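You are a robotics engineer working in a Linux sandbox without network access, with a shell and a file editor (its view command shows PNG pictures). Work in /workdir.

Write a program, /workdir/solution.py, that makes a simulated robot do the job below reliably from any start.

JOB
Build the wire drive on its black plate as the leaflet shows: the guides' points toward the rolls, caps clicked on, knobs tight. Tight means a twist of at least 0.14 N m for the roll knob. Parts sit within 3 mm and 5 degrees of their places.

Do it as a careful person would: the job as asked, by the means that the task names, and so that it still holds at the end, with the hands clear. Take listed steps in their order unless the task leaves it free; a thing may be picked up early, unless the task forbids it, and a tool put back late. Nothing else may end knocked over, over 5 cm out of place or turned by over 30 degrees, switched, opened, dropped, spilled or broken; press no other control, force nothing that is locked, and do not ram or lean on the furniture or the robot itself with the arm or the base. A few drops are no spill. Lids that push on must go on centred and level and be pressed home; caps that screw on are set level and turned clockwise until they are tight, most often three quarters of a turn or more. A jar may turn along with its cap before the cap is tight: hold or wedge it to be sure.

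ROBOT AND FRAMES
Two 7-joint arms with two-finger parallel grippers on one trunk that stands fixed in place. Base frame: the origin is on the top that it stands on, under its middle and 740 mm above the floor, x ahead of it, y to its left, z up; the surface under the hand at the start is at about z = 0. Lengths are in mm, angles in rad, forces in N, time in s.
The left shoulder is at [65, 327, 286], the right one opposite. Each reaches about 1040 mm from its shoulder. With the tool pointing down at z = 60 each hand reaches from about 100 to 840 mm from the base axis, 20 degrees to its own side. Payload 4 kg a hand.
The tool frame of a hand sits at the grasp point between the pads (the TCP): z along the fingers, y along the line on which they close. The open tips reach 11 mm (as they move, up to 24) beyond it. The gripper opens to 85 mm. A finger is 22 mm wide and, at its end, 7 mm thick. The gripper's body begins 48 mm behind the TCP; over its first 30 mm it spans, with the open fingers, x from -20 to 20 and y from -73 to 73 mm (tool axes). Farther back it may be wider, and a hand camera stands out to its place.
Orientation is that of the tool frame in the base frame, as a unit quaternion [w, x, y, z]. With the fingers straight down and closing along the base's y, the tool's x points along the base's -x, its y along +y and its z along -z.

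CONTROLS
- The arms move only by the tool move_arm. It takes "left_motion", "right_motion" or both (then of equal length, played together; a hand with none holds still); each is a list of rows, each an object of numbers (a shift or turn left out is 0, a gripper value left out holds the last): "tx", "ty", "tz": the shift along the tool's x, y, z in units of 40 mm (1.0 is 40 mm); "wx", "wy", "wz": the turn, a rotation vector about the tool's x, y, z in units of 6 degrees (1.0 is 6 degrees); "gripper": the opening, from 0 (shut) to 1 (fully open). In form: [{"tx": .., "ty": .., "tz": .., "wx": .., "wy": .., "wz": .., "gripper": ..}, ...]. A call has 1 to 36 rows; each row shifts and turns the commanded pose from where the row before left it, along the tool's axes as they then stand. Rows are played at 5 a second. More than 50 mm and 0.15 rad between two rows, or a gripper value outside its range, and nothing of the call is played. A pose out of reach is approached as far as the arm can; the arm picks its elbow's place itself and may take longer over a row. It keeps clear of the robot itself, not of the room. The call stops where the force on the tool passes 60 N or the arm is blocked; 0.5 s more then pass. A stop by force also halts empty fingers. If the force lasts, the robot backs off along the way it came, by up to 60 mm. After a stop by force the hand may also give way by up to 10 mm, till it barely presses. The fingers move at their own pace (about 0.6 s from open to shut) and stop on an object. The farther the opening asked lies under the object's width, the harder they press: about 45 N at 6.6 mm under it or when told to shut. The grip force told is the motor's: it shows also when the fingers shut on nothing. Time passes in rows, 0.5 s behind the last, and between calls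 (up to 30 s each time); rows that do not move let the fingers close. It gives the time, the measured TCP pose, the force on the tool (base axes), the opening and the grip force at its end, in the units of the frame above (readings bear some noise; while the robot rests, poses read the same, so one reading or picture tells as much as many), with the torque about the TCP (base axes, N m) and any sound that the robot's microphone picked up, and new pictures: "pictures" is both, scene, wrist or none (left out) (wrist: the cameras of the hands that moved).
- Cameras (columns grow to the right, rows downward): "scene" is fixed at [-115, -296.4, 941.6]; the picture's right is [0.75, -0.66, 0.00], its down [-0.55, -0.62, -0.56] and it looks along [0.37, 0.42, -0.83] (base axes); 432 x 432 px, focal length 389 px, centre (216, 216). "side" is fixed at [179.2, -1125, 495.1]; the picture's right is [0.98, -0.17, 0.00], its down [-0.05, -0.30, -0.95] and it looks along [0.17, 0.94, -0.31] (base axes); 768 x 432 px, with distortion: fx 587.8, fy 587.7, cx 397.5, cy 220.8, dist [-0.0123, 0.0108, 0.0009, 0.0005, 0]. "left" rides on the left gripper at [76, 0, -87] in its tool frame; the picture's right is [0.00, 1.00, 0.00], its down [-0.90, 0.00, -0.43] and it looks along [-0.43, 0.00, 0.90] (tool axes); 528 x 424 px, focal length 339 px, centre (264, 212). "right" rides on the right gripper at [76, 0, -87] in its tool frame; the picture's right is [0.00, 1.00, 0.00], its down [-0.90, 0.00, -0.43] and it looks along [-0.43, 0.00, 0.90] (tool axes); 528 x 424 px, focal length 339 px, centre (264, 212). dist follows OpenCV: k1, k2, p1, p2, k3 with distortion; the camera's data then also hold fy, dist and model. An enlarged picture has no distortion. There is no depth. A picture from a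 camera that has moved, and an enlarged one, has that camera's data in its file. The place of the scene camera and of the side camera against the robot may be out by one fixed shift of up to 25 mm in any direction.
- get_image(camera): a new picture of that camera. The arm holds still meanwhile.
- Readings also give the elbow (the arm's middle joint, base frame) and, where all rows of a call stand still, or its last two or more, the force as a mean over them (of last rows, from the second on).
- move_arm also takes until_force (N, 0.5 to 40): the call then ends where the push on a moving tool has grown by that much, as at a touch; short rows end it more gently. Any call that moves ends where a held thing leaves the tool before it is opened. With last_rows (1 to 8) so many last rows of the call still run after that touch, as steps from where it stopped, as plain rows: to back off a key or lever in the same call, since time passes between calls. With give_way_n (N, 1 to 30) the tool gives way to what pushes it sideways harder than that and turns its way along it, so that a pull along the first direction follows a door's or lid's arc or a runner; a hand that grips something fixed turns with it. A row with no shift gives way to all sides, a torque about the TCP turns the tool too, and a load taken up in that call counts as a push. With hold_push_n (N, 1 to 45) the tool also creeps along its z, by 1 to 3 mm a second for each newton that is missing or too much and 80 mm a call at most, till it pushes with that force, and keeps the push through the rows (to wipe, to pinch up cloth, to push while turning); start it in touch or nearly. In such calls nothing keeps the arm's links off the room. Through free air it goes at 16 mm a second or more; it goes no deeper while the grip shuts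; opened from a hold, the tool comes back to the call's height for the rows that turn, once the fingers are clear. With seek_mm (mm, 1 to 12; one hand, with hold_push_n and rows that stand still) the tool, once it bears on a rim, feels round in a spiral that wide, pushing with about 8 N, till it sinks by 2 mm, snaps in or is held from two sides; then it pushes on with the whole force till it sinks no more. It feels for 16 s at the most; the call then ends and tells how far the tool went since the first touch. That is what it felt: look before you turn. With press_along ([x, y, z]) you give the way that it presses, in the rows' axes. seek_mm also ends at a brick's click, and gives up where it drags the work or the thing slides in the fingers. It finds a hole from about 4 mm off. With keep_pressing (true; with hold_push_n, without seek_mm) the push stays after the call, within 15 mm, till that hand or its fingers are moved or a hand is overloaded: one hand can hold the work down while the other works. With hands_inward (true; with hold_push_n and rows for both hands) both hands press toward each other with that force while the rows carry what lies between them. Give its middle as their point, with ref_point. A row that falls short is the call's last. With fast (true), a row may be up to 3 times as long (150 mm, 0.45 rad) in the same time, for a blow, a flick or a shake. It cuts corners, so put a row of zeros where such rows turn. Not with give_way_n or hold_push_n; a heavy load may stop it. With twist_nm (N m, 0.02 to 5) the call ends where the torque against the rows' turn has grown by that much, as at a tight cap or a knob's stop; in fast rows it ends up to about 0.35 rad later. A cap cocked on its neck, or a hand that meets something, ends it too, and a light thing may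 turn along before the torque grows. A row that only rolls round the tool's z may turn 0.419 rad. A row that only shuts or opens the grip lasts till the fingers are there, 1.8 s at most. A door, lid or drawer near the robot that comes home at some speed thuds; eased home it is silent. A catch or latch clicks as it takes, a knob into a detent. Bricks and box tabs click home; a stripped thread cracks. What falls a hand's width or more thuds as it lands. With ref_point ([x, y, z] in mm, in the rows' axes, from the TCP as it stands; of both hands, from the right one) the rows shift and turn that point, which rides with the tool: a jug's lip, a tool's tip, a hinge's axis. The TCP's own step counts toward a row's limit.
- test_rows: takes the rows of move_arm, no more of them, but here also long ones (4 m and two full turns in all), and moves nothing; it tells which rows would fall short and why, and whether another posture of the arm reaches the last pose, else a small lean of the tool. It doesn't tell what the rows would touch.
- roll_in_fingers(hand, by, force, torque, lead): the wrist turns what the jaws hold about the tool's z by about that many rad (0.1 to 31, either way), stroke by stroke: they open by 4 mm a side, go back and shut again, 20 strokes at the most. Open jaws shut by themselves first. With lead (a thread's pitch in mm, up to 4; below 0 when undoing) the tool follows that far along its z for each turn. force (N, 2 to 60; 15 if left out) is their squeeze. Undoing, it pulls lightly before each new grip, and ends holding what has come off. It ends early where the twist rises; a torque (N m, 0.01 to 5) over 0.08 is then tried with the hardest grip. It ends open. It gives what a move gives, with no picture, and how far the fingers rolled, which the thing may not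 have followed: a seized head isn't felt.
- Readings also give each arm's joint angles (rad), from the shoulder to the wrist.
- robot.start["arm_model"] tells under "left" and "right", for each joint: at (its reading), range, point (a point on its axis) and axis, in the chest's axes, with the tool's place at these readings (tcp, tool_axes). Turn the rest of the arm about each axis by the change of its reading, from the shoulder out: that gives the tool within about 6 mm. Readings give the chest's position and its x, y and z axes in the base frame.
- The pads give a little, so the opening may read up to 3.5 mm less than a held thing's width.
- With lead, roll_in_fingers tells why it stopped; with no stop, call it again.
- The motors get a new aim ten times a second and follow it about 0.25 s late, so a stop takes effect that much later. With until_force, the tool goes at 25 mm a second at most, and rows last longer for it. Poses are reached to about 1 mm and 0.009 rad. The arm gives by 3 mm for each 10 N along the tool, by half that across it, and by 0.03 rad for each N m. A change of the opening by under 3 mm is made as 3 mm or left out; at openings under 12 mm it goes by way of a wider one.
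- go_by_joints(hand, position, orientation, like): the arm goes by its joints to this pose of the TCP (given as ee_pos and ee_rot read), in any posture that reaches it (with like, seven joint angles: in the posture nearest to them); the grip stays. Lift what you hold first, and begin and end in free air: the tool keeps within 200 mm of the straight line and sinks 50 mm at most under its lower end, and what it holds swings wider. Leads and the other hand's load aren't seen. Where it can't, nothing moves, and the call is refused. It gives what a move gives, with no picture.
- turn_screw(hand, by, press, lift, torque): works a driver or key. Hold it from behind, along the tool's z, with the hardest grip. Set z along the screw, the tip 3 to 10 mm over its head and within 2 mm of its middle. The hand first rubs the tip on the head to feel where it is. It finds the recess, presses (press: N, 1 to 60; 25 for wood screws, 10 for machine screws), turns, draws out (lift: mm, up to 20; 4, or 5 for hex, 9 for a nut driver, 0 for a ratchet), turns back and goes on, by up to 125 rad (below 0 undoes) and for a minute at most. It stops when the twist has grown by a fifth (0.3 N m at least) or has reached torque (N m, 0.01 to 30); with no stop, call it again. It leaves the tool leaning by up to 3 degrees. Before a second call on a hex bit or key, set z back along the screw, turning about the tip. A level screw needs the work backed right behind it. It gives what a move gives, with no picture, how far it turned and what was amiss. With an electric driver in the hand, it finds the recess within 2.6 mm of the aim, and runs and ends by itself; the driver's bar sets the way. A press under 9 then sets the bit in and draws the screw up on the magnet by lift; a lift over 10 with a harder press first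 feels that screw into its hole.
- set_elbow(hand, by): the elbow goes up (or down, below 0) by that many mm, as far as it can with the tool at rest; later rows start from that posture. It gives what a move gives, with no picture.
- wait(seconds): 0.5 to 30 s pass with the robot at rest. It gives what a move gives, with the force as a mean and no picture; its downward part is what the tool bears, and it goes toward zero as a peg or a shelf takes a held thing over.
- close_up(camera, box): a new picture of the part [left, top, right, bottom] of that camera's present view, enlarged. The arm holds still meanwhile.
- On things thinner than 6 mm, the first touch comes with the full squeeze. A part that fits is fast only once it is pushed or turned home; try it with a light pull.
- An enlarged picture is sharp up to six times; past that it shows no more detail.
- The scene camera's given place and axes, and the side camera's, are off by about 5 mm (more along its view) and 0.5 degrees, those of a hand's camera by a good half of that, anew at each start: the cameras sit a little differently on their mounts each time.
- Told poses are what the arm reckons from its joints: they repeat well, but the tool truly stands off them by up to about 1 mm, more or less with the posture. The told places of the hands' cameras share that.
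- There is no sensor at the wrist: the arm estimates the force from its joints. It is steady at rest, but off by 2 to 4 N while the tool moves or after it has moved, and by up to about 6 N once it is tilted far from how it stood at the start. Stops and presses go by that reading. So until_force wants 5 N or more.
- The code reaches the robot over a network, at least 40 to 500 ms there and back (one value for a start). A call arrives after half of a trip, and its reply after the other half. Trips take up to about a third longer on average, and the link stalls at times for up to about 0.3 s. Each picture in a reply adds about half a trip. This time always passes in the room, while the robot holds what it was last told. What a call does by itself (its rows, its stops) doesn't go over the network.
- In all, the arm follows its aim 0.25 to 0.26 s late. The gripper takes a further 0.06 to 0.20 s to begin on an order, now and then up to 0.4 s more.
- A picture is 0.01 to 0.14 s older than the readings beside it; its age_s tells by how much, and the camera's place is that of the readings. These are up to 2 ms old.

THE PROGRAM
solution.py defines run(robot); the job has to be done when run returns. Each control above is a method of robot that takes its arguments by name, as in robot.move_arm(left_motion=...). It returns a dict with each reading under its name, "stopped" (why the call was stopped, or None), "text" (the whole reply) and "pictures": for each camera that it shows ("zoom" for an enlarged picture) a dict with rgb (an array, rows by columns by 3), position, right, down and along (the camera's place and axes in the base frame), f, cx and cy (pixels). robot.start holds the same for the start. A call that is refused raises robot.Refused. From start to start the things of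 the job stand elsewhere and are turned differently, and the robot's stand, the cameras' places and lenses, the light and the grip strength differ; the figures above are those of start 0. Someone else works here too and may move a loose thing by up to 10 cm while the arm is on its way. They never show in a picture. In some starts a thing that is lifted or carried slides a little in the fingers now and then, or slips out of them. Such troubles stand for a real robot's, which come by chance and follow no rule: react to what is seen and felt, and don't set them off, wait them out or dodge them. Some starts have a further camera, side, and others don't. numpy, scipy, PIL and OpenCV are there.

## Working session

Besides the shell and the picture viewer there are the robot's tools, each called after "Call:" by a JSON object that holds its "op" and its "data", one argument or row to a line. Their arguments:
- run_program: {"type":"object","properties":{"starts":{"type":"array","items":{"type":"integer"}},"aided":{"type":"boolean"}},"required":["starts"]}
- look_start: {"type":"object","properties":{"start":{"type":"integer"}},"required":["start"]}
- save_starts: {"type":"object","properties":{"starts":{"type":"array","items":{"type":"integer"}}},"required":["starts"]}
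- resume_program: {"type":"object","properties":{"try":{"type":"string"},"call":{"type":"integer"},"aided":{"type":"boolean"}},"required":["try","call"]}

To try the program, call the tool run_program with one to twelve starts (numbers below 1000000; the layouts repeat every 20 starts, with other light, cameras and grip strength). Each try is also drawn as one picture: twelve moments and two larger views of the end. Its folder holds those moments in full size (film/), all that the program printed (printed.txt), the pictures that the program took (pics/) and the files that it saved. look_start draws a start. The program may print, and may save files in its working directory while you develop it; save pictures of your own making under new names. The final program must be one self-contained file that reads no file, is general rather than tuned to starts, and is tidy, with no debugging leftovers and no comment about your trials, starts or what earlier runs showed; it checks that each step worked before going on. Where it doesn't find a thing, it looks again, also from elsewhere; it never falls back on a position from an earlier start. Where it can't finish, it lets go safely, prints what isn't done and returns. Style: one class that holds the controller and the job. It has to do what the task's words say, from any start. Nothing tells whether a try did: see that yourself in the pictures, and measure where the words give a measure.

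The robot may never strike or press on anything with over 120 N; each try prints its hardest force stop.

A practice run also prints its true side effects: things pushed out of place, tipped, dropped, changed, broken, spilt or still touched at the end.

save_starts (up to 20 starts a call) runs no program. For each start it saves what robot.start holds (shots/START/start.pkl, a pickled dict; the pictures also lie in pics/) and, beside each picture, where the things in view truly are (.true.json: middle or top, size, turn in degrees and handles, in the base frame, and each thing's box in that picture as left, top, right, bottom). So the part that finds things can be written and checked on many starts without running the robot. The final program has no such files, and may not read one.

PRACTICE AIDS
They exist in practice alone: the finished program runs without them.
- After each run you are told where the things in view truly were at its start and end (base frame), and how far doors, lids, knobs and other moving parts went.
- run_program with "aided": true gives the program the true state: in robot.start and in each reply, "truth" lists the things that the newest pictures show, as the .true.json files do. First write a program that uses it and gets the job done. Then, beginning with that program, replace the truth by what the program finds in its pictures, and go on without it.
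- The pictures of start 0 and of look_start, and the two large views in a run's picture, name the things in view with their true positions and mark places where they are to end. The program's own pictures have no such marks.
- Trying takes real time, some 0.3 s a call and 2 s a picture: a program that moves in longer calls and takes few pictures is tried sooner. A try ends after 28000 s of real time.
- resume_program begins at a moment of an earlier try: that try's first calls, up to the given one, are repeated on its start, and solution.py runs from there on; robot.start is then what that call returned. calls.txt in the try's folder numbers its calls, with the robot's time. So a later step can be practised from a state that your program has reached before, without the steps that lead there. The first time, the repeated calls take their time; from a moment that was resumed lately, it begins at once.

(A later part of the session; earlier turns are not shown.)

```bash
cd /workdir && cat src/b_vision.py
```

```text
# ---------------------------------------------------------------- pictures

def camera_axes(picture):
    return Rotation.from_matrix(np.array([picture["right"], picture["down"], picture["along"]]).T).as_matrix()


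def project(view, points):
    local = (np.asarray(points, float) - view.origin) @ view.axes
    return view.centre + view.f * local[..., :2] / np.maximum(local[..., 2:], 1.0)


def cast(view, pixels, height):
    """Where the rays through these pixels meet the level plane at this height."""
    flat = (np.asarray(pixels, float) - view.centre) / view.f
    rays = np.concatenate([flat, np.ones(flat.shape[:-1] + (1,))], -1) @ view.axes.T
    return view.origin + rays * (height - view.origin[2]) / np.minimum(rays[..., 2:], -0.05)


def remounted(view, mount):
    """The view with its camera shifted (mm) and turned (rad) in its own axes."""
    return SimpleNamespace(**{**vars(view), "origin": view.origin + view.axes @ mount[:3],
                              "axes": view.axes @ Rotation.from_rotvec(mount[3:]).as_matrix()})


def reframed(view, origin, axes):
    """The view in the frame that has this origin and these axes."""
    return SimpleNamespace(**{**vars(view), "origin": (view.origin - origin) @ axes, "axes": axes.T @ view.axes})


def lookup(image, pixels):
    """The image's values at these pixels, zero outside of it."""
    u, v = np.floor(pixels[..., 0]).astype(int), np.floor(pixels[..., 1]).astype(int)
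    inside = (u >= 0) & (u < image.shape[1]) & (v >= 0) & (v < image.shape[0])
    values = image[np.where(inside, v, 0), np.where(inside, u, 0)]
    return values * (inside if image.ndim == 2 else inside[..., None])


def shadow_of(view, *solids):
    """Mask of the pixels that convex solids, given by their corners, cover."""
    mask = np.zeros(view.rgb.shape[:2], np.uint8)
    for corners in solids:
        if ((corners - view.origin) @ view.axes[:, 2]).max() > 10:
            pixels = np.clip(project(view, corners) - 0.5, -3e4, 3e4)
            cv2.fillConvexPoly(mask, cv2.convexHull(np.round(pixels * 8).astype(np.int32)), 1, shift=3)
    return mask > 0


def grown(mask, pixels):
    size = 2 * max(1, int(round(pixels))) + 1
    return cv2.dilate(mask.astype(np.uint8), cv2.getStructuringElement(cv2.MORPH_ELLIPSE, (size, size))) > 0


def colour_masks(view):
    """Sorts the pixels by colour, against the table top's colour in this very picture."""
    log = np.log(cv2.GaussianBlur(view.rgb.astype(np.float32), (0, 0), 0.7) + 8)
    warm, tan, light = log[..., 0] - log[..., 1], log[..., 1] - log[..., 2], log.mean(2)
    table = (tan > 0.16) & (tan < 0.6) & (warm > -0.03) & (warm < 0.33) & (light > 4.1)
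    if table.sum() < 500:
        table = np.ones_like(table)
    for spread in (0.15, 0.08):
        near = np.hypot(warm - np.median(warm[table]), tan - np.median(tan[table])) < spread
        table = table & near if (table & near).any() else table
    warm, tan, light = (x - np.median(x[table]) for x in (warm, tan, light))
    golden = (abs(warm) < 0.28) & (tan > 0.11)
    masks = {
        "table": (np.hypot(warm, tan) < 0.095) & (light > -0.9),
        "green": (warm < -0.35) & (tan > -0.15),
        "blue": (warm < -0.12) & (tan < -0.42),
        "red": (warm > 0.35) & (tan < 0.05 + 0.25 * warm),
        "orange": (warm > 0.28) & (tan > 0.05 + 0.25 * warm),
        "yellow": golden & (tan > 0.42 - 0.35 * light),
        "brass": golden & (tan < 0.42 - 0.35 * light),
    }
    vivid = masks["green"] | masks["blue"] | masks["red"]
    halo = grown(cv2.morphologyEx(vivid.astype(np.uint8), cv2.MORPH_OPEN, np.ones((3, 3))), 2)
    grey = ((tan < -0.075) | (light < -0.9)) & (abs(warm + 0.07) < 0.25) & (tan < 0.25) & ~halo
    gleam = cv2.morphologyEx(light, cv2.MORPH_TOPHAT, np.ones((45, 45))) * (grey & (light > -0.2))
    white = gleam > np.maximum(0.13, 0.4 * ndimage.maximum_filter(gleam, 35))
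    slope = np.linalg.norm([cv2.Sobel(log, -1, *order) / 8 for order in ((1, 0), (0, 1))], axis=(0, 3))
    return SimpleNamespace(light=light, slope=slope, grey=grey, white=white, **masks)


def blobs(mask):
    """The mask's patches, with their holes filled."""
    solid = ndimage.binary_fill_holes(cv2.morphologyEx(mask.astype(np.uint8), cv2.MORPH_CLOSE, np.ones((3, 3))))
    solid = cv2.morphologyEx(solid.astype(np.uint8), cv2.MORPH_OPEN, np.ones((3, 3)))
    count, labels, stats, _ = cv2.connectedComponentsWithStats(solid, connectivity=4)
    return [labels == label for label in range(1, count) if stats[label, cv2.CC_STAT_AREA] > 40]


def middle_of(mask):
    moments = cv2.moments(mask.astype(np.uint8), True)
    return np.array([moments["m10"], moments["m01"]]) / max(moments["m00"], 1) + 0.5


def long_way(view, blob):
    """The heading in which a patch is drawn out on the table."""
    points = cast(view, np.argwhere(blob)[:, ::-1], 10)[:, :2]
    return heading(np.linalg.eigh(np.cov(points.T))[1][:, 1])


def outline_of(view, name, spot, lying=None):
    """The pixels that show a part's colour, as it stands or, of a guide, as it lies along this heading."""
    if lying is not None:
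        half = KINDS[name].width / 2
        return shadow_of(view, placed(np.r_[spot, lying], box_corners((-21, -half, 2), (21, half, 2 * half))))
    if name == "middle guide":  # only its top is white: its sides mirror the table
        return shadow_of(view, cylinder_corners(spot + 40.5 * UP, 7.4, 1.5))
    return shadow_of(view, *(cylinder_corners(spot, *cylinder) for cylinder in KINDS[name].body))


def match_part(view, blob, name, lying=None):
    """Where a part of this kind would be to give this patch, and how well it would (0 to 1)."""
    colours, middle = view.colours, middle_of(blob)
    spot = cast(view, middle, 0.4 * KINDS[name].body[-1][1]) * [1, 1, 0]
    scale = scale_at(view, spot)
    if view.origin[2] < 0.75 * np.linalg.norm((spot - view.origin)[:2]) or not 90 < blob.sum() / scale ** 2 < 4500:
        return spot, 0.0
    for _ in range(3):
        outline = outline_of(view, name, spot, lying)
        seen = outline & ~view.hidden
        if not seen.any():
            return spot, 0.0
        spot = spot + cast(view, middle, 0) - cast(view, middle_of(seen), 0)
    rim = grown(outline, 9 * scale) & ~grown(outline, 3 * scale) & ~view.hidden
    whole_border = grown(blob, 1) & grown(~blob, 1)
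    border = whole_border & ~grown(view.hidden, 2)
    light, brass = np.median(colours.light[blob]), colours.brass & (name in GUIDES)
    points = brass[shadow_of(view, cylinder_corners(spot + 14 * UP, 20, 6))].sum() / scale ** 2
    telling = {"knob": light < -0.6, "roll gear": light > -1.3, "middle guide": 5 < points < 220}.get(name, True)
    if not (telling and rim.any() and border.any()) or np.percentile(colours.slope[border], 35) < 0.03:
        return spot, 0.0
    overlap = (blob & seen).sum() / (blob | seen).sum() * (1.0 if lying is None else 0.8)
    around = (colours.table | brass)[rim].mean()
    return spot, overlap * min(1.0, around / 0.7) * (border.sum() / whole_border.sum()) ** 0.5


def loose_parts(view):
    """The parts on the table in a view: (kind, spot, score) for each."""
    found, best = [], []
    for colour in sorted({kind.colour for kind in KINDS.values()}):
        names = [name for name in KINDS if KINDS[name].colour == colour]
        for blob, name in itertools.product(blobs(getattr(view.colours, colour) & ~view.hidden), names):
            found.append((name, *match_part(view, blob, name)))
            if name in GUIDES:
                found.append((name, *match_part(view, blob, name, long_way(view, blob))))
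    for name, spot, score in sorted(found, key=lambda candidate: -candidate[2]):
        if score > 0.5 and all(np.linalg.norm(spot - other[1]) > 28 for other in best):
            best.append((name, spot, score))
    return best


def find_plate(views):
    """The plate's rough frame, from its dark top and white arrow, or None."""
    step = 2.0
    xs, ys = np.arange(40, 720, step), np.arange(-480, 480, step)
    grid = np.stack([*np.meshgrid(xs, ys), np.full((len(ys), len(xs)), PLATE_TOP)], -1)
    dark, seen, light = (np.zeros(grid.shape[:2], np.float32) for _ in range(3))
    for view in views:
        pixels, free = project(view, grid), ~view.fingers
        dark += lookup(view.colours.grey & (view.colours.light < -0.25) & free, pixels)
        light += lookup(view.colours.light * free, pixels)
        seen += lookup(free, pixels)
    evidence, light = (2 * dark - seen) / np.maximum(seen, 1), light / np.maximum(seen, 1)
    local = np.stack(np.meshgrid(*[np.arange(-75, 76) * step] * 2), -1)
    best = (0.0, None)
    for yaw in range(0, 180, 2):
        outside = (abs(local @ turned("z", yaw)[:2, :2]) - [100, 70]).max(-1)
        inner, rim = outside < 0, (outside > 0) & (outside < 22)
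        match = cv2.filter2D(evidence, -1, (inner / inner.sum() - rim / rim.sum()).astype(np.float32))
        row, column = np.unravel_index(match.argmax(), match.shape)
        if match[row, column] > best[0]:
            best = (match[row, column], (xs[column], ys[row], yaw))
    if best[0] < 0.7:
        return None
    x, y, yaw = best[1]
    light = ndimage.maximum_filter(light, 5)
    arrow = np.array([(u, ARROW[0][1]) for u in range(44, 76, 2)])

    def arrow_light(angle):
        return lookup(light, (arrow @ turned("z", angle)[:2, :2].T + [x - xs[0], y - ys[0]]) / step + 0.5).mean()

    return np.array([x, y, PLATE_TOP, wrapped(max((yaw, yaw + 180), key=arrow_light))])


def find_leaflet(views, plate):
    """The leaflet's frame: origin in the middle of its lower edge, y away from its reader."""
    half, back, top = LEAFLET
    slope = np.array([0, back, top]) / np.hypot(back, top)
    paper = [(u, 0, 0) + slope * s for u in np.linspace(4 - half, half - 4, 30) for s in (3, 6)]
    paper += [(u * (half - 4), 0, 0) + slope * s for u in (-1, 1) for s in range(15, 200, 15)]
    table = [(u, -v, 0) for u in np.linspace(-half, half, 30) for v in (4, 9)]
    table += [(u * (half + 6), 0, 0) + slope * s for u in (-1, 1) for s in range(0, 50, 4)]
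    maps = []
    for view in views:
        white = view.colours.grey & (view.colours.light > -0.3)
        contrast = (white.astype(np.float32) - view.colours.table) * ~view.fingers
        maps.append(cv2.GaussianBlur(contrast, (0, 0), 1.5))
    points, signs = np.array(paper + table), np.r_[np.ones(len(paper)), -np.ones(len(table))]
    best = np.array([*placed(plate, [0, 165, 0])[:2], plate[3]])
    for steps, counts in (((7, 14, 2.5), (11, 7, 6)), ((2, 3, 0.6), (4, 5, 4))):
        shifts = np.array(list(itertools.product(*(np.arange(-n, n + 1) * s for s, n in zip(steps[:2], counts)))))
        options = []
        for yaw in best[2] + np.arange(-counts[2], counts[2] + 1) * steps[2]:
            spots = points @ turned("z", yaw).T + np.c_[best[:2] + shifts, np.zeros(len(shifts))][:, None]
            score = sum(lookup(m, project(view, spots)) @ signs for m, view in zip(maps, views))
            options.append((score.max(), *(best[:2] + shifts[score.argmax()]), yaw))
        best = np.array(max(options)[1:])
    return np.array([*best[:2], 0.0, best[2]])


# ------------------------------------------------- fitting edges to pictures
# An edge model takes the camera's place in the thing's own frame and gives
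# points on the edges that show from there, with the edges' directions.

def line(start, end, count, trim=0.12):
    start, end = np.array(start, float), np.array(end, float)
    points = start + np.linspace(trim, 1 - trim, count)[:, None] * (end - start)
    return points, np.tile(unit(end - start), (count, 1))


def polygon(corners, z, counts, trim=0.12):
    ends = zip(corners, [*corners[1:], corners[0]], itertools.cycle(counts))
    return [line((*a, z), (*b, z), count, trim) for a, b, count in ends]


def arc(radius, z, count, middle=0.0, span=360.0):
    angles = np.radians(middle + span * ((np.arange(count) + 0.5) / count - 0.5))
    c, s, zero = np.cos(angles), np.sin(angles), np.zeros(count)
    return np.c_[radius * c, radius * s, zero + z], np.c_[-s, c, zero]


def lip(radius, z, bevel, count, eye):
    """A top's chamfered edge (bevel below 0 in a bore): the chamfer's middle where it shows."""
    points, directions = arc(1.0, 0.0, count)
    shown = 0.25 + 0.25 * np.sign(bevel) * points @ unit(eye * [1, 1, 0])
    return points * (radius + shown * bevel)[:, None] + np.outer(z - shown * abs(bevel), UP), directions


def rounded(edge, radius, eye):
    """The outline of a rod of this radius round an edge that runs anticlockwise."""
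    points, directions = edge
    return points + radius * unit(np.cross(directions, eye - points)), directions


def flanks(radius, low, high, eye, count):
    """The two straight sides of an upright cylinder."""
    spread = np.degrees(np.arccos(min(1.0, radius / max(np.linalg.norm(eye[:2]), 1e-6))))
    feet = [turned("z", heading(eye) + side * spread)[:, 0] * radius for side in (-1, 1)]
    return [line(foot + low * UP, foot + high * UP, count) for foot in feet]


def plate_edges(eye):
    edges = polygon(ARROW, 0.3, (6, 2, 10, 2, 10, 2, 6), 0.25)
    corners = [(95.9, -65.9), (95.9, 65.9), (-95.9, 65.9), (-95.9, -65.9)]
    for points, directions in polygon(corners, -3.8, (22, 30), 0.04):
        facing = np.cross(directions[0], UP) @ (eye - points[0]) > 0
        edges.append(rounded((points - facing * 4.55 * UP, directions), 4.1, eye))
    return edges


def block_edges(name, eye):
    """The edges of a guide's block, which are rounded by 1 mm, but for the stretches that its brass may hide."""
    half, edges = np.array([KINDS[name].width / 2, KINDS[name].width / 2 - 1, 20]), []
    for k, *signs in itertools.product(range(3), (1, -1), (1, -1)):
        along, *faces = np.roll(np.eye(3), -k, 0) * np.c_[[1, *signs]]
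        middle = 21 * UP + sum(faces) * half
        facing = [(eye - middle) @ face > 0 for face in faces]
        points, directions = line(middle - along * half, middle + along * half, 20 if k == 2 else 12, 0.05)
        outward = unit(sum(faces) if all(facing) else np.cross(along, eye - middle))
        clear = abs(points[:, 2] - 17.5) > 7
        if middle[2] < 20 and eye[2] > 1:
            clear = (abs((points - middle) @ along) > 0.65 * half[k]) & (middle[0] >= 0)
        if any(facing) and not (all(facing) and k == 2):
            edges.append((points[clear] + outward * np.sign(outward @ sum(faces)), directions[clear]))
    return edges


def brass_edges(name, eye):
    """The flanks of a guide's brass cones, and the rim where one leaves the block."""
    aside, edges = unit(np.cross([1, 0, 0], eye - 17 * UP)), []
    for cone in GUIDES[name]:
        start, root = cone[0]
        if eye[0] * np.sign(start) > -25:
            edges += [line(*([x, 0, 17] + side * radius * aside for x, radius in cone), 8) for side in (1, -1)]
        if eye[0] * np.sign(start) > 25 and abs(start) < 10:
            points, directions = arc(root, start, 10, heading((eye - 17 * UP)[1:]), 120)
            edges.append((np.roll(points, 1, 1) + 17 * UP, np.roll(directions, 1, 1)))
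    return edges


def whole_edges(name, eye):
    """A part's edges together with those of a guide's brass."""
    return part_edges(name, eye) + (brass_edges(name, eye) if name in GUIDES else [])


def fallen_edges(name, rest, eye):
    axes = turned("y", rest.tilt) @ turned("z", rest.twist)
    edges = whole_edges(name, (eye - rest.foot) @ axes)
    return [(points @ axes.T + rest.foot, directions @ axes.T) for points, directions in edges]


def part_edges(name, eye):
    near = heading(eye)
    if name.endswith("gear"):
        square = polygon([(5.75, -5.75), (5.75, 5.75), (-5.75, 5.75), (-5.75, -5.75)], 24, (14,))
        bore = square if name == "drive gear" else [lip(6.8, 24, -0.5, 50, eye)]
        return [*bore, lip(10.48, 24, 0.5, 40, eye), *flanks(11, 12, 23, eye, 6)]
    if name.endswith("roll"):
        return [lip(19.53, 13, 0.5, 60, eye), lip(11.8, 13, -0.5, 40, eye), arc(20, 0.5, 20, near, 120)]
    if name == "cap":
        return [rounded(arc(11.3, 12.8, 44, near + 180, 190), 2.2, eye), arc(13.4, 0.2, 36, near, 150)]
    if name == "knob":
        return [arc(3.3, 27.7, 30), arc(12.05, 27.6, 50), arc(13.9, 0.4, 26, near, 140)]
    return block_edges(name, eye)


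def pose_axes(pose):
    """The axes of a thing's pose (x, y, z, yaw, tilt about x, tilt about y)."""
    return turned("x", pose[4]) @ turned("y", pose[5]) @ turned("z", pose[3])


def edge_points(view, model, pose):
    edges = model((view.origin - pose[:3]) @ pose_axes(pose))
    return tuple(np.vstack(column) for column in zip(*edges))


def traced(view, edges, pose):
    """The pixels of a thing's edge points, and the edges' normals there."""
    axes = pose_axes(pose)
    pixels = project(view, edges[0] @ axes.T + pose[:3])
    along = unit(project(view, (edges[0] + 0.1 * edges[1]) @ axes.T + pose[:3]) - pixels)
    return pixels, np.c_[-along[:, 1], along[:, 0]]


def scale_at(view, point):
    """Pixels for each mm at this point."""
    return view.f / ((point[:3] - view.origin) @ view.axes[:, 2])


def smoothed(view, pixels):
    return cv2.GaussianBlur(np.log(view.rgb.astype(np.float32) + 14), (0, 0), max(pixels, 0.7))


def nearest_edges(image, pixels, normals, reach):
    """How far along each normal the clearest edge lies, and how clear it is."""
    offsets = np.linspace(-reach, reach, 41)
    samples = (pixels[:, None] + normals[:, None] * offsets[:, None] - 0.5).astype(np.float32)
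    profile = cv2.remap(image, samples[..., 0], samples[..., 1], cv2.INTER_LINEAR, borderMode=cv2.BORDER_REPLICATE)
    gap = int(np.clip(round(10 / reach), 1, 5))
    slope = np.linalg.norm(profile[:, 2 * gap:] - profile[:, :-2 * gap], axis=2) / (gap * reach / 10)
    offsets = offsets[gap:-gap]
    peak = (slope * np.exp(-0.5 * (offsets / reach) ** 2)).argmax(1)
    height = slope[np.arange(len(peak)), peak]
    crest = np.maximum(slope - 0.8 * height[:, None], 0) * (abs(offsets - offsets[peak, None]) < 0.4 * reach)
    inside = ((pixels > 3) & (pixels < np.array(image.shape[1::-1]) - 3)).all(1)
    height = height * inside * (peak > 0) * (peak < len(offsets) - 1)
    return (crest * offsets).sum(1) / (crest.sum(1) + 1e-9), height


def fit_edges(views, model, guess, spread, reaches, blur):
    """Fits a thing's pose to its edges in the views.

    guess and spread hold the pose's six numbers and may go on with six for the
    camera's mount; a spread of zero holds a number fixed. Gives the numbers and the
    share of the edge points in sight that the pictures bear out.
    """
    guess, spread = (np.r_[x, np.zeros(12 - len(x))] for x in (guess, spread))
    free, state = np.flatnonzero(spread), guess.copy()
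    images = [smoothed(view, blur * scale_at(view, guess)) for view in views]

    def misfit(numbers, matches):
        return np.concatenate([((traced(remounted(view, numbers[6:]), edges, numbers)[0] - found) * normals).sum(1)
                               / scale for view, edges, found, normals, scale in matches])

    for reach in reaches:
        matches, weights, in_sight = [], [], 0
        for view, image in zip(views, images):
            seen_from, scale = remounted(view, state[6:]), scale_at(view, state)
            edges = edge_points(seen_from, model, state)
            pixels, normals = traced(seen_from, edges, state)
            offsets, clear = nearest_edges(image, pixels, normals, max(reach * scale, 2.0))
            visible = lookup(~view.fingers, pixels)
            in_sight += visible.sum()
            clear = clear * max(1.0, blur * scale) * visible
            matches.append((view, edges, pixels + normals * offsets[:, None], normals, scale))
            weights.append(np.where(clear > 0.025, clear / (clear + 0.05), 0))
        weights, noise = np.concatenate(weights), reach / 4
        for _ in range(3):
            errors = misfit(state, matches)
            slopes = np.stack([(misfit(state + np.eye(12)[k] * spread[k] * 1e-3, matches) - errors) * 1e3
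                               for k in free], 1)
            trust = weights / (1 + (errors / noise) ** 2) / (4 * noise) ** 2
            pull = slopes.T @ (trust * errors) + (state - guess)[free] / spread[free]
            state[free] -= spread[free] * np.linalg.solve(slopes.T * trust @ slopes + np.eye(len(free)), pull)
    borne_out = (abs(misfit(state, matches)) < 0.45) & (weights > 0)
    return state, borne_out.sum() / max(in_sight, 0.3 * len(weights))


def search_edges(view, model, poses, reach):
    """The pose, of these shifted level by up to reach, that lays a thing's edges best on the picture."""
    scale = scale_at(view, poses[0])
    image = smoothed(view, 0.45 * scale)
    dx, dy = (cv2.Sobel(image, -1, *order) * ~view.fingers[..., None] * scale / 8 for order in ((1, 0), (0, 1)))
    tensor = np.stack([(dx * dx).sum(2), (dx * dy).sum(2), (dy * dy).sum(2)], -1)
    steps = [np.linspace(-limit, limit, 2 * int(limit / 0.6) + 1) for limit in reach]
    shifts = np.array(list(itertools.product(*steps, [0])))
    best = (-1.0, None)
    for pose in poses:
        edges = edge_points(view, model, pose)
        normals = traced(view, edges, pose)[1]
        values = lookup(tensor, project(view, edges[0] @ pose_axes(pose).T + pose[:3] + shifts[:, None]))
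        across = np.maximum((values * np.c_[normals[:, 0] ** 2, 2 * normals.prod(1), normals[:, 1] ** 2]).sum(-1), 0)
        along = np.maximum(values[..., 0] + values[..., 2] - across, 0)
        strength = np.maximum(np.sqrt(across) - np.sqrt(along), 0)
        scores = (strength / (strength + 0.15)).mean(1)
        if scores.max() > best[0]:
            best = (scores.max(), pose + np.r_[shifts[scores.argmax()], 0, 0, 0])
    return best[1]


def fit_part(view, model, guess, spread):
    """Fits a part's pose to an enlarged picture."""
    pose, share = fit_edges([view], model, guess, spread, (1.5, 0.9, 0.6, 0.6), 0.15)
    return pose[:6], share


def measure_standing(view, name, spot):
    """The pose of a part that stands near this spot, and the share of its edges that show."""
    model, period = partial(part_edges, name), KINDS[name].period
    poses = [np.r_[spot, yaw, 0, 0] for yaw in range(0, min(period, 180) + 1, 6)]
    pose, share = fit_part(view, model, search_edges(view, model, poses, (7.2, 7.2)), [2, 2, 0.5, 5 * (period > 0)])
    if period == 360:
        pose = search_edges(view, partial(brass_edges, name), [pose, pose + [0, 0, 0, 180, 0, 0]], (0, 0))
    return pose, share


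def measure_fallen(view, name, spot):
    """The pose of a guide that lies near this spot, the share of its edges that show, and how it rests."""
    poses, options = [np.r_[spot, yaw, 0, 0] for yaw in range(0, 360, 6)], []
    for rest in fallen_rests(name):
        model = partial(fallen_edges, name, rest)
        options.append((*fit_part(view, model, search_edges(view, model, poses, (9, 9)), [2, 2, 0.5, 5]), rest))
    return max(options, key=lambda option: option[1])


def measure_held(view, name, gripped):
    """The pose of a part in the fingers, in a view in the upright hand's frame: as gripped, slid down or tipped."""
    model, twist, up = partial(whole_edges, name), 4 * (name == "drive gear"), pose_axes(gripped)[:, 2]
    pose, share = fit_part(view, model, gripped, [1, 1, 0.3, twist, 0, 0.3])
    lower = [gripped - np.r_[drop * up, 0, 0, 0] for drop in np.arange(1.5, 15, 0.75)]
    slid, slid_share = fit_part(view, model, search_edges(view, model, lower, (0, 0.6)), [0.15, 0.5, 2, twist, 0, 1])
    stayed = abs(pose[0] - gripped[0]) < 1.2 and share > slid_share - 0.15
    if not stayed and share < slid_share + 0.15:
        pose, share = slid, slid_share
    if share < 0.7:
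        pivot = (KINDS[name].tips[0] + 5) * up
        askew = [gripped + np.r_[pivot - turned("y", tilt) @ pivot, 0, 0, tilt] for tilt in range(-36, 37, 3)]
        tipped = fit_part(view, model, search_edges(view, model, askew, (6, 0.6)), [1, 0.5, 1.5, twist, 0, 3])
        if tipped[1] > max(share + 0.15, 0.75):
            return tipped
    return pose, share


def measure_at_home(view, name, foot, yaw):
    """The pose of a part that should sit on this spot, and the share of its edges that show."""
    model = partial(part_edges, name)
    guess = search_edges(view, model, [np.r_[foot, yaw, 0, 0]], (1.8, 1.8))
    return fit_part(view, model, guess, [1, 1, 0.7, 3 * (KINDS[name].period > 0)])
```

```bash
cd /workdir && sed -n 1,330p src/c_job.py
```

```text
# ------------------------------------------------------------------ the job

class WireDriveBuilder:
    """The robot, what is known of the table, and the steps of the job.

    A step that fails raises RuntimeError with the reason.
    """

    def __init__(self, robot):
        self.robot = robot
        self.reading = robot.start
        self.plate = self.leaflet = None  # frames (x, y, z, yaw)
        self.loose = []                   # the parts seen on the table
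        self.duds = []                    # the spots where a closer look found no part
        self.barred = []                  # the grips that a hand couldn't get to
        self.built = []                   # the places that are filled
        self.hand = None                  # the hand at work; the other one is parked
        self.hold = None
        self.unsettled = None             # the place on which a part may have been left, not home
        self.sounds = ""                  # what was heard while the latest part went in
        self.mount = {hand: np.zeros(6) for hand in SIDES}
        self.camera = {}                  # each hand camera's axes in the tool's frame
        self.lever = {}                   # and its place from the TCP, in its own axes
        for hand in SIDES:
            picture, (at, axes) = robot.start["pictures"][hand], self.tool(hand)
            self.camera[hand] = axes.T @ camera_axes(picture)
            self.lever[hand] = (picture["position"] - at) @ camera_axes(picture)

    # ---- readings

    def tool(self, hand=None):
        at, rotation = (self.reading[f"{hand or self.hand}_ee_{key}"] for key in ("pos", "rot"))
        return np.array(at, float), Rotation.from_quat(np.roll(rotation, -1)).as_matrix()

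    def pose(self):
        at, axes = self.tool()
        yaw = heading(axes[:, 1]) - 90
        pose = Pose(at, yaw, heading((turned("z", -yaw) @ -axes[:, 2])[[2, 0]]))
        winding = 180 - np.degrees(self.reading[self.hand + "_joint angles"][6])
        wound = heading(wrist_of(self.hand, pose)) + SIDES[self.hand] * winding
        return pose._replace(yaw=wound + wrapped(yaw - wound))

    def opening(self):
        return self.reading[self.hand + "_width"]

    # ---- room to move

    def distances(self, points, skip=None):
        """How far each point is from the nearest thing on the table."""
        posts = list(ROBOT_FEET)
        for part in self.loose:
            kind = KINDS[part.name]
            if part is not skip:
                posts += [(*part.spot[:2], *c) for c in kind.body + (((kind.reach, 23),) if part.name in GUIDES else ())]
        for place in PLACES:
            x, y, z = placed(self.plate, place[2:5])
            if place in self.built:
                posts += [(x, y, radius, z + top) for radius, top in KINDS[place.kind].body]
            elif "gear" in place.kind:
                posts.append((x, y, 6, PLATE_TOP + place.entry))
        posts = np.array(posts, float)
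        aside = [np.hypot(points[:, :1] - posts[:, 0], points[:, 1:2] - posts[:, 1]) - posts[:, 2]]
        above = [points[:, 2:] - posts[:, 3]]
        local = (points - self.plate[:3]) @ turned("z", self.plate[3])
        aside.append((abs(local) - HOUSING[1])[:, :2].max(1, keepdims=True))
        above.append(local[:, 2:] - HOUSING[1][2])
        radius, level, end = MOTOR
        aside.append(abs(local[:, 1:2]) - end + 60 * (local[:, 1:2] < 0))
        above.append(np.hypot(local[:, :1], np.maximum(local[:, 2:] - level, 0)) - radius)
        half, back, top = LEAFLET
        x, y, z = ((points - self.leaflet[:3]) @ turned("z", self.leaflet[3])).T[..., None]
        aside.append(np.maximum(abs(x) - half, y - 1.45 * back) - 3)
        above.append(np.maximum((z * back - y * top) / np.hypot(back, top), z - top) - 3)
        aside, above = np.hstack(aside), np.hstack(above)
        outside = np.hypot(np.maximum(aside, 0), np.maximum(above, 0))
        return (outside + np.minimum(np.maximum(aside, above), 0)).min(1)

    def room(self, poses, opening, skip=None, laden=False):
        """The least gap that the hand, and if laden its part, leaves at any of these poses."""
        balls = hand_balls(opening)
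        if laden:
            reach = KINDS[self.hold.name].reach
            up = tool_axes(0, self.hold.lean)[2]
            rim = cylinder_corners(np.zeros(3), reach - 5, 0)[::2] @ tool_axes(0, self.hold.lean)
            balls = np.vstack([balls, np.c_[self.hold.foot + rim + 5 * up, np.full(len(rim), 5)]])
        centres = np.vstack([pose.at + balls[:, :3] @ tool_axes(pose.yaw, pose.lean).T for pose in poses])
        behind_leaflet = self.leaflet[0] + 1.6 * LEAFLET[1] - centres[:, 0]
        gaps = np.min([self.distances(centres, skip), centres[:, 2] + 12, behind_leaflet], axis=0)
        return (gaps - np.tile(balls[:, 3], len(poses))).min()

    # ---- moving

    def rows(self, path):
        at, axes = self.tool()
        rows = []
        for pose in path:
            goal = tool_axes(pose.yaw, pose.lean)
            step = np.r_[(pose.at - at) @ axes / 40, Rotation.from_matrix(axes.T @ goal).as_rotvec(degrees=True) / 6]
            rows.append(dict(zip(("tx", "ty", "tz", "wx", "wy", "wz"), step.tolist())))
            at, axes = pose.at, goal
        return rows

    def play(self, rows, **options):
        self.reading = self.robot.move_arm(**{self.hand + "_motion": rows}, **options)
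        self.sounds += self.reading.get("heard") or ""

    def follow(self, path, **options):
        """Plays a path and lets the arm settle; tells whether it got to the end."""
        for first in range(0, len(path), 34):
            self.play(self.rows(path[first:first + 34]) + [{"tz": 0}] * 2, **options)
            if self.reading["stopped"] or "out of reach" in self.reading["text"]:
                break
        return not self.reading["stopped"] and np.linalg.norm(self.tool()[0] - path[-1].at) < 8

    def glide(self, goal, **options):
        return self.follow(in_steps([self.pose(), goal]), **options)

    def creep(self, pose, start, end):
        """Goes in short rows from one height over a pose to another; tells whether nothing was in the way."""
        count = min(int(abs(end - start) / 0.8), 34)
        return self.follow([raised(pose, z) for z in np.linspace(start, end, count + 1)[1:]], until_force=5)

    def set_opening(self, width):
        self.play([{"gripper": float(np.clip(width / 85, 0, 1))}])

    def swing(self, goal):
        """Goes by the joints, high over the table, and arrives with the elbow up."""
        if self.pose().at[2] < HIGH - 20:
            self.glide(lifted(self.hand, self.pose(), HIGH))
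        goal, side = lifted(self.hand, goal, HIGH), SIDES[self.hand]
        azimuth = heading(wrist_of(self.hand, goal))
        like = np.radians([-side * azimuth, 10, 0, 95, 0, 75, 180 - side * (goal.yaw - azimuth)])
        orientation = np.roll(Rotation.from_matrix(tool_axes(goal.yaw, goal.lean)).as_quat(), 1)
        try:
            self.reading = self.robot.go_by_joints(hand=self.hand, position=goal.at.tolist(),
                                                   orientation=orientation.tolist(), like=like.tolist())
        except self.robot.Refused:
            self.follow(route(self.hand, self.pose(), goal, HIGH))

    def way_to(self, goal):
        """The lowest route to the goal that keeps clear of things."""
        start = self.pose()
        room = partial(self.room, opening=self.opening(), laden=self.hold is not None)
        wanted = min(15, room([start]) - 1, room([goal]) - 1)
        routes = [route(self.hand, start, goal, height) for height in (0, 130, 165, 210, 270, HIGH)]
        return max(routes, key=lambda path: min(wanted, room(in_between([start, *path]))))

    def travel(self, goal):
        """Takes the hand through free air to the goal; tells whether it got there."""
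        across = turned("z", heading(wrist_of(self.hand, self.pose())))[:, 1]
        if self.pose().at[2] > HIGH - 20:
            self.swing(goal)
        elif abs(across @ (self.reading[self.hand + "_elbow"] - SHOULDER[self.hand])) > 90:
            self.reading = self.robot.set_elbow(hand=self.hand, by=200)
        if self.follow(self.way_to(goal)):
            return True
        if self.reading["stopped"]:
            return False
        self.swing(goal)
        return self.follow(self.way_to(goal))

    def park(self):
        self.swing(Pose(np.array([250.0, 540.0 * SIDES[self.hand], HIGH]), 180.0 * SIDES[self.hand], 0.0))

    def use(self, hand):
        if hand != self.hand:
            self.park()
            self.hand = hand

    # ---- looking

    def view_of(self, picture):
        at, tool = self.tool()
        axes = camera_axes(picture)
        view = SimpleNamespace(rgb=picture["rgb"], origin=at + axes @ self.lever[self.hand], axes=axes,
                               f=picture["f"], centre=np.array([picture["cx"], picture["cy"]], float))
        view = remounted(view, self.mount[self.hand])
        view.fingers = shadow_of(view, *(solid @ tool.T + at for solid in finger_solids(self.opening() - 1.5)))
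        return view

    def look(self):
        """A picture of the hand's camera; what it shows goes into the list of loose parts."""
        view = self.view_of(self.robot.get_image(camera=self.hand)["pictures"][self.hand])
        view.fingers = grown(view.fingers, 2 if self.mount[self.hand].any() else 14)
        if self.hold:
            at, axes = self.tool()
            kind = KINDS[self.hold.name]
            corners = cylinder_corners(-3 * UP, kind.reach + 3, kind.body[-1][1] + 6) @ tool_axes(0, self.hold.lean)
            view.fingers |= shadow_of(view, (corners + self.hold.foot) @ axes.T + at)
        view.colours = colour_masks(view)
        if self.leaflet is not None:
            self.take_stock(view)
        return view

    def zoom(self, view, point, span):
        """An enlarged picture, about span mm high, round this point of the present view."""
        size = np.array(view.rgb.shape[1::-1], float)
        half = size / np.clip(size[1] / (span * scale_at(view, point)), 1.2, 6) / 2
        middle = np.clip(project(view, point), half, size - half)
        box = np.r_[middle - half, middle + half].tolist()
        return self.view_of(self.robot.close_up(camera=self.hand, box=box)["pictures"]["zoom"])

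    def view_pose(self, point, distance, yaw, lean):
        """The hand's pose that has this point straight ahead of its camera."""
        ahead = self.camera[self.hand] @ (self.lever[self.hand] + [0, 0, distance])
        return Pose(point - tool_axes(yaw, lean) @ ahead, yaw, lean)

    def take_stock(self, view):
        half, back, top = LEAFLET
        radius, level, end = MOTOR
        motor = cylinder_corners(np.array([0, level, 0]), radius, end)[:, [0, 2, 1]]
        solids = [placed(self.plate, box_corners(*HOUSING) * 1.02), placed(self.plate, motor)]
        solids += [cylinder_corners(placed(self.plate, place[2:5]), KINDS[place.kind].reach, KINDS[place.kind].body[-1][1])
                   for place in self.built]
        solids.append(placed(self.leaflet, [(x, *yz) for x in (-half, half) for yz in ((0, 0), (back, top), (1.4 * back, 0))]))
        solids += [cylinder_corners(np.array([x, y, 0]), radius, min(top, view.origin[2] - 40))
                   for x, y, radius, top in ROBOT_FEET]
        view.hidden = view.fingers | grown(shadow_of(view, *solids), 2)
        view.hidden[[0, -1]] = view.hidden[:, [0, -1]] = True
        for part in list(self.loose):
            outline = outline_of(view, part.name, part.spot)
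            if outline.any() and not view.hidden[outline].any():
                zone = grown(outline, min(part.error * scale_at(view, part.spot), 30))
                if (view.hidden | ~view.colours.table)[zone].sum() < 0.2 * outline.sum():
                    self.forget(part)
        for name, foot, score in loose_parts(view):
            misled = score < 0.75 and any(np.linalg.norm(foot - spot) < 25 for spot in self.duds)
            if misled or not (-70 < foot[0] < 760 and abs(foot[1]) < 720):
                continue
            error = 0.012 * np.linalg.norm(foot - view.origin) / score ** 3
            part = next((p for p in self.loose if np.linalg.norm(p.spot - foot) < 28), None)
            if part is None:
                part = new_part(name, foot, error)
                self.loose.append(part)
            elif error < part.error or np.linalg.norm(part.spot - foot) > error + part.error + 4:
                part.spot, part.error = foot, error
            part.votes[name] += 1 / error
            part.name = part.votes.most_common(1)[0][0]

    def forget(self, part):
        self.loose = [other for other in self.loose if other is not part]

    def scan(self, x, y, yaw):
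        """A picture from high above this spot."""
        self.swing(self.view_pose(np.array([x, y, 0.0]), 460, yaw, 25))
        self.play([{"gripper": 1}] * 2)
        return self.look()

    def survey(self):
        """Finds the plate, the leaflet and the parts, and learns how the cameras sit."""
        for self.hand in SIDES:
            self.glide(raised(self.pose(), 70))
            self.park()
        views = {hand: [] for hand in SIDES}
        for spots in SCANS:
            for hand, side in reversed(SIDES.items()):
                self.use(hand)
                views[hand] += [self.scan(x, side * y, side * yaw) for x, y, yaw in spots]
            self.plate = find_plate(sum(views.values(), []))
            if self.plate is not None:
                break
        else:
            raise RuntimeError("the plate is nowhere to be seen")
        self.leaflet = find_leaflet(sum(views.values(), []), self.plate)
        for hand in SIDES:
            self.use(hand)
            self.calibrate()
        self.loose = []
        for hand in SIDES:
            for view in views[hand]:
                self.take_stock(remounted(view, self.mount[hand]))

    def calibrate(self):
        """Sees the plate from all sides, which tells its place apart from the camera's mount."""
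        views = []
        for yaw in yaws_for(self.hand, self.plate[:3], 90, self.plate[3] + 45)[::SIDES[self.hand]]:
            aside = 40 if len(views) % 2 else -40
            pose = Pose(self.plate[:3] + turned("z", yaw) @ [12, aside, 160], yaw, 0.0)
            if ease(self.hand, pose) > 0 and self.travel(pose):
                self.reading = self.robot.wait(seconds=0.5)
                views.append(self.look())
        if len(views) < 2:
            raise RuntimeError(f"the {self.hand} hand can't get round the plate")
        spread = [10, 10, 0, 5, 0, 0, 3, 3, 3, 0.01, 0.01, 0.01]
        state, share = fit_edges(views, plate_edges, self.plate, spread, (9, 6, 4, 2.5, 1.5, 1), 0.2)
        if share < 0.45:
            raise RuntimeError("the plate doesn't look as it should")
        self.plate, self.mount[self.hand] = state[:4], state[6:]

    # ---- picking up

    def grip_at(self, part, hand, yaw, lean):
        """The grip on a part from this side, or None; where room is short, it opens less and takes it higher up."""
        kind, (tilt, twist), options = KINDS[part.name], attitude(part, yaw), []
        width = kind.width + 2 * (part.name in GUIDES and abs(wrapped(twist, 180)) > 45)
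        for tips, play in zip(kind.tips, (10, 5)):
            pose = grip_pose(on_axis(part, tips + 6) - 6 * UP, width, yaw, lean)
            slack = min(ease(hand, pose), ease(hand, raised(pose, HOVER)))
            if slack < 0 or any(same_grip(grip, hand, pose) for grip in self.barred):
                break
            room = self.room([raised(pose, z) for z in (0, 15, 35, HOVER)], width + play, part)
            merit = 7 * min(room, 2.5) + min(room, 9) + min(slack, 60) / 15 - 1.2 * (10 - play) - part.error / 10
            merit -= np.linalg.norm(wrist_of(hand, pose)[:2]) / 400 + 8 * (lean != 0) + 3 * (lean < 0) + abs(lean) / 5
            merit -= min(abs(yaw - self.pose().yaw), 60) / 60 if hand == self.hand else 1
            merit -= max(abs(lean - tilt) - STEEPEST, 0)
            if room > -2:
                options.append(Grip(merit, part, hand, pose, width, width + play))
            if room > 2.5:
                break
        return best_of(options)

    def grip_on(self, part, hands=SIDES):
        """The best grip on a part, or None; the hand leans only where it has to."""
        step, first, best = 15, 0, None
        if part.name in GUIDES and part.yaw is not None:
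            step, first = 180 if part.rest.tilt else 90, part.yaw
        for lean in LEANS:
            best = best_of([best] + [self.grip_at(part, hand, yaw, lean) for hand in hands
                                     for yaw in yaws_for(hand, part.spot, step, first)])
            if best and best.merit > 19:
                break
        return best

    def inspect(self, part):
        """Measures the part under the hand; tells whether it is what it was taken for."""
        view = self.look()
        close = self.zoom(view, part.spot + KINDS[part.name].body[-1][1] / 2 * UP, 2 * KINDS[part.name].reach + 22)
        alike = [name for name in KINDS if KINDS[name].colour == KINDS[part.name].colour]
```

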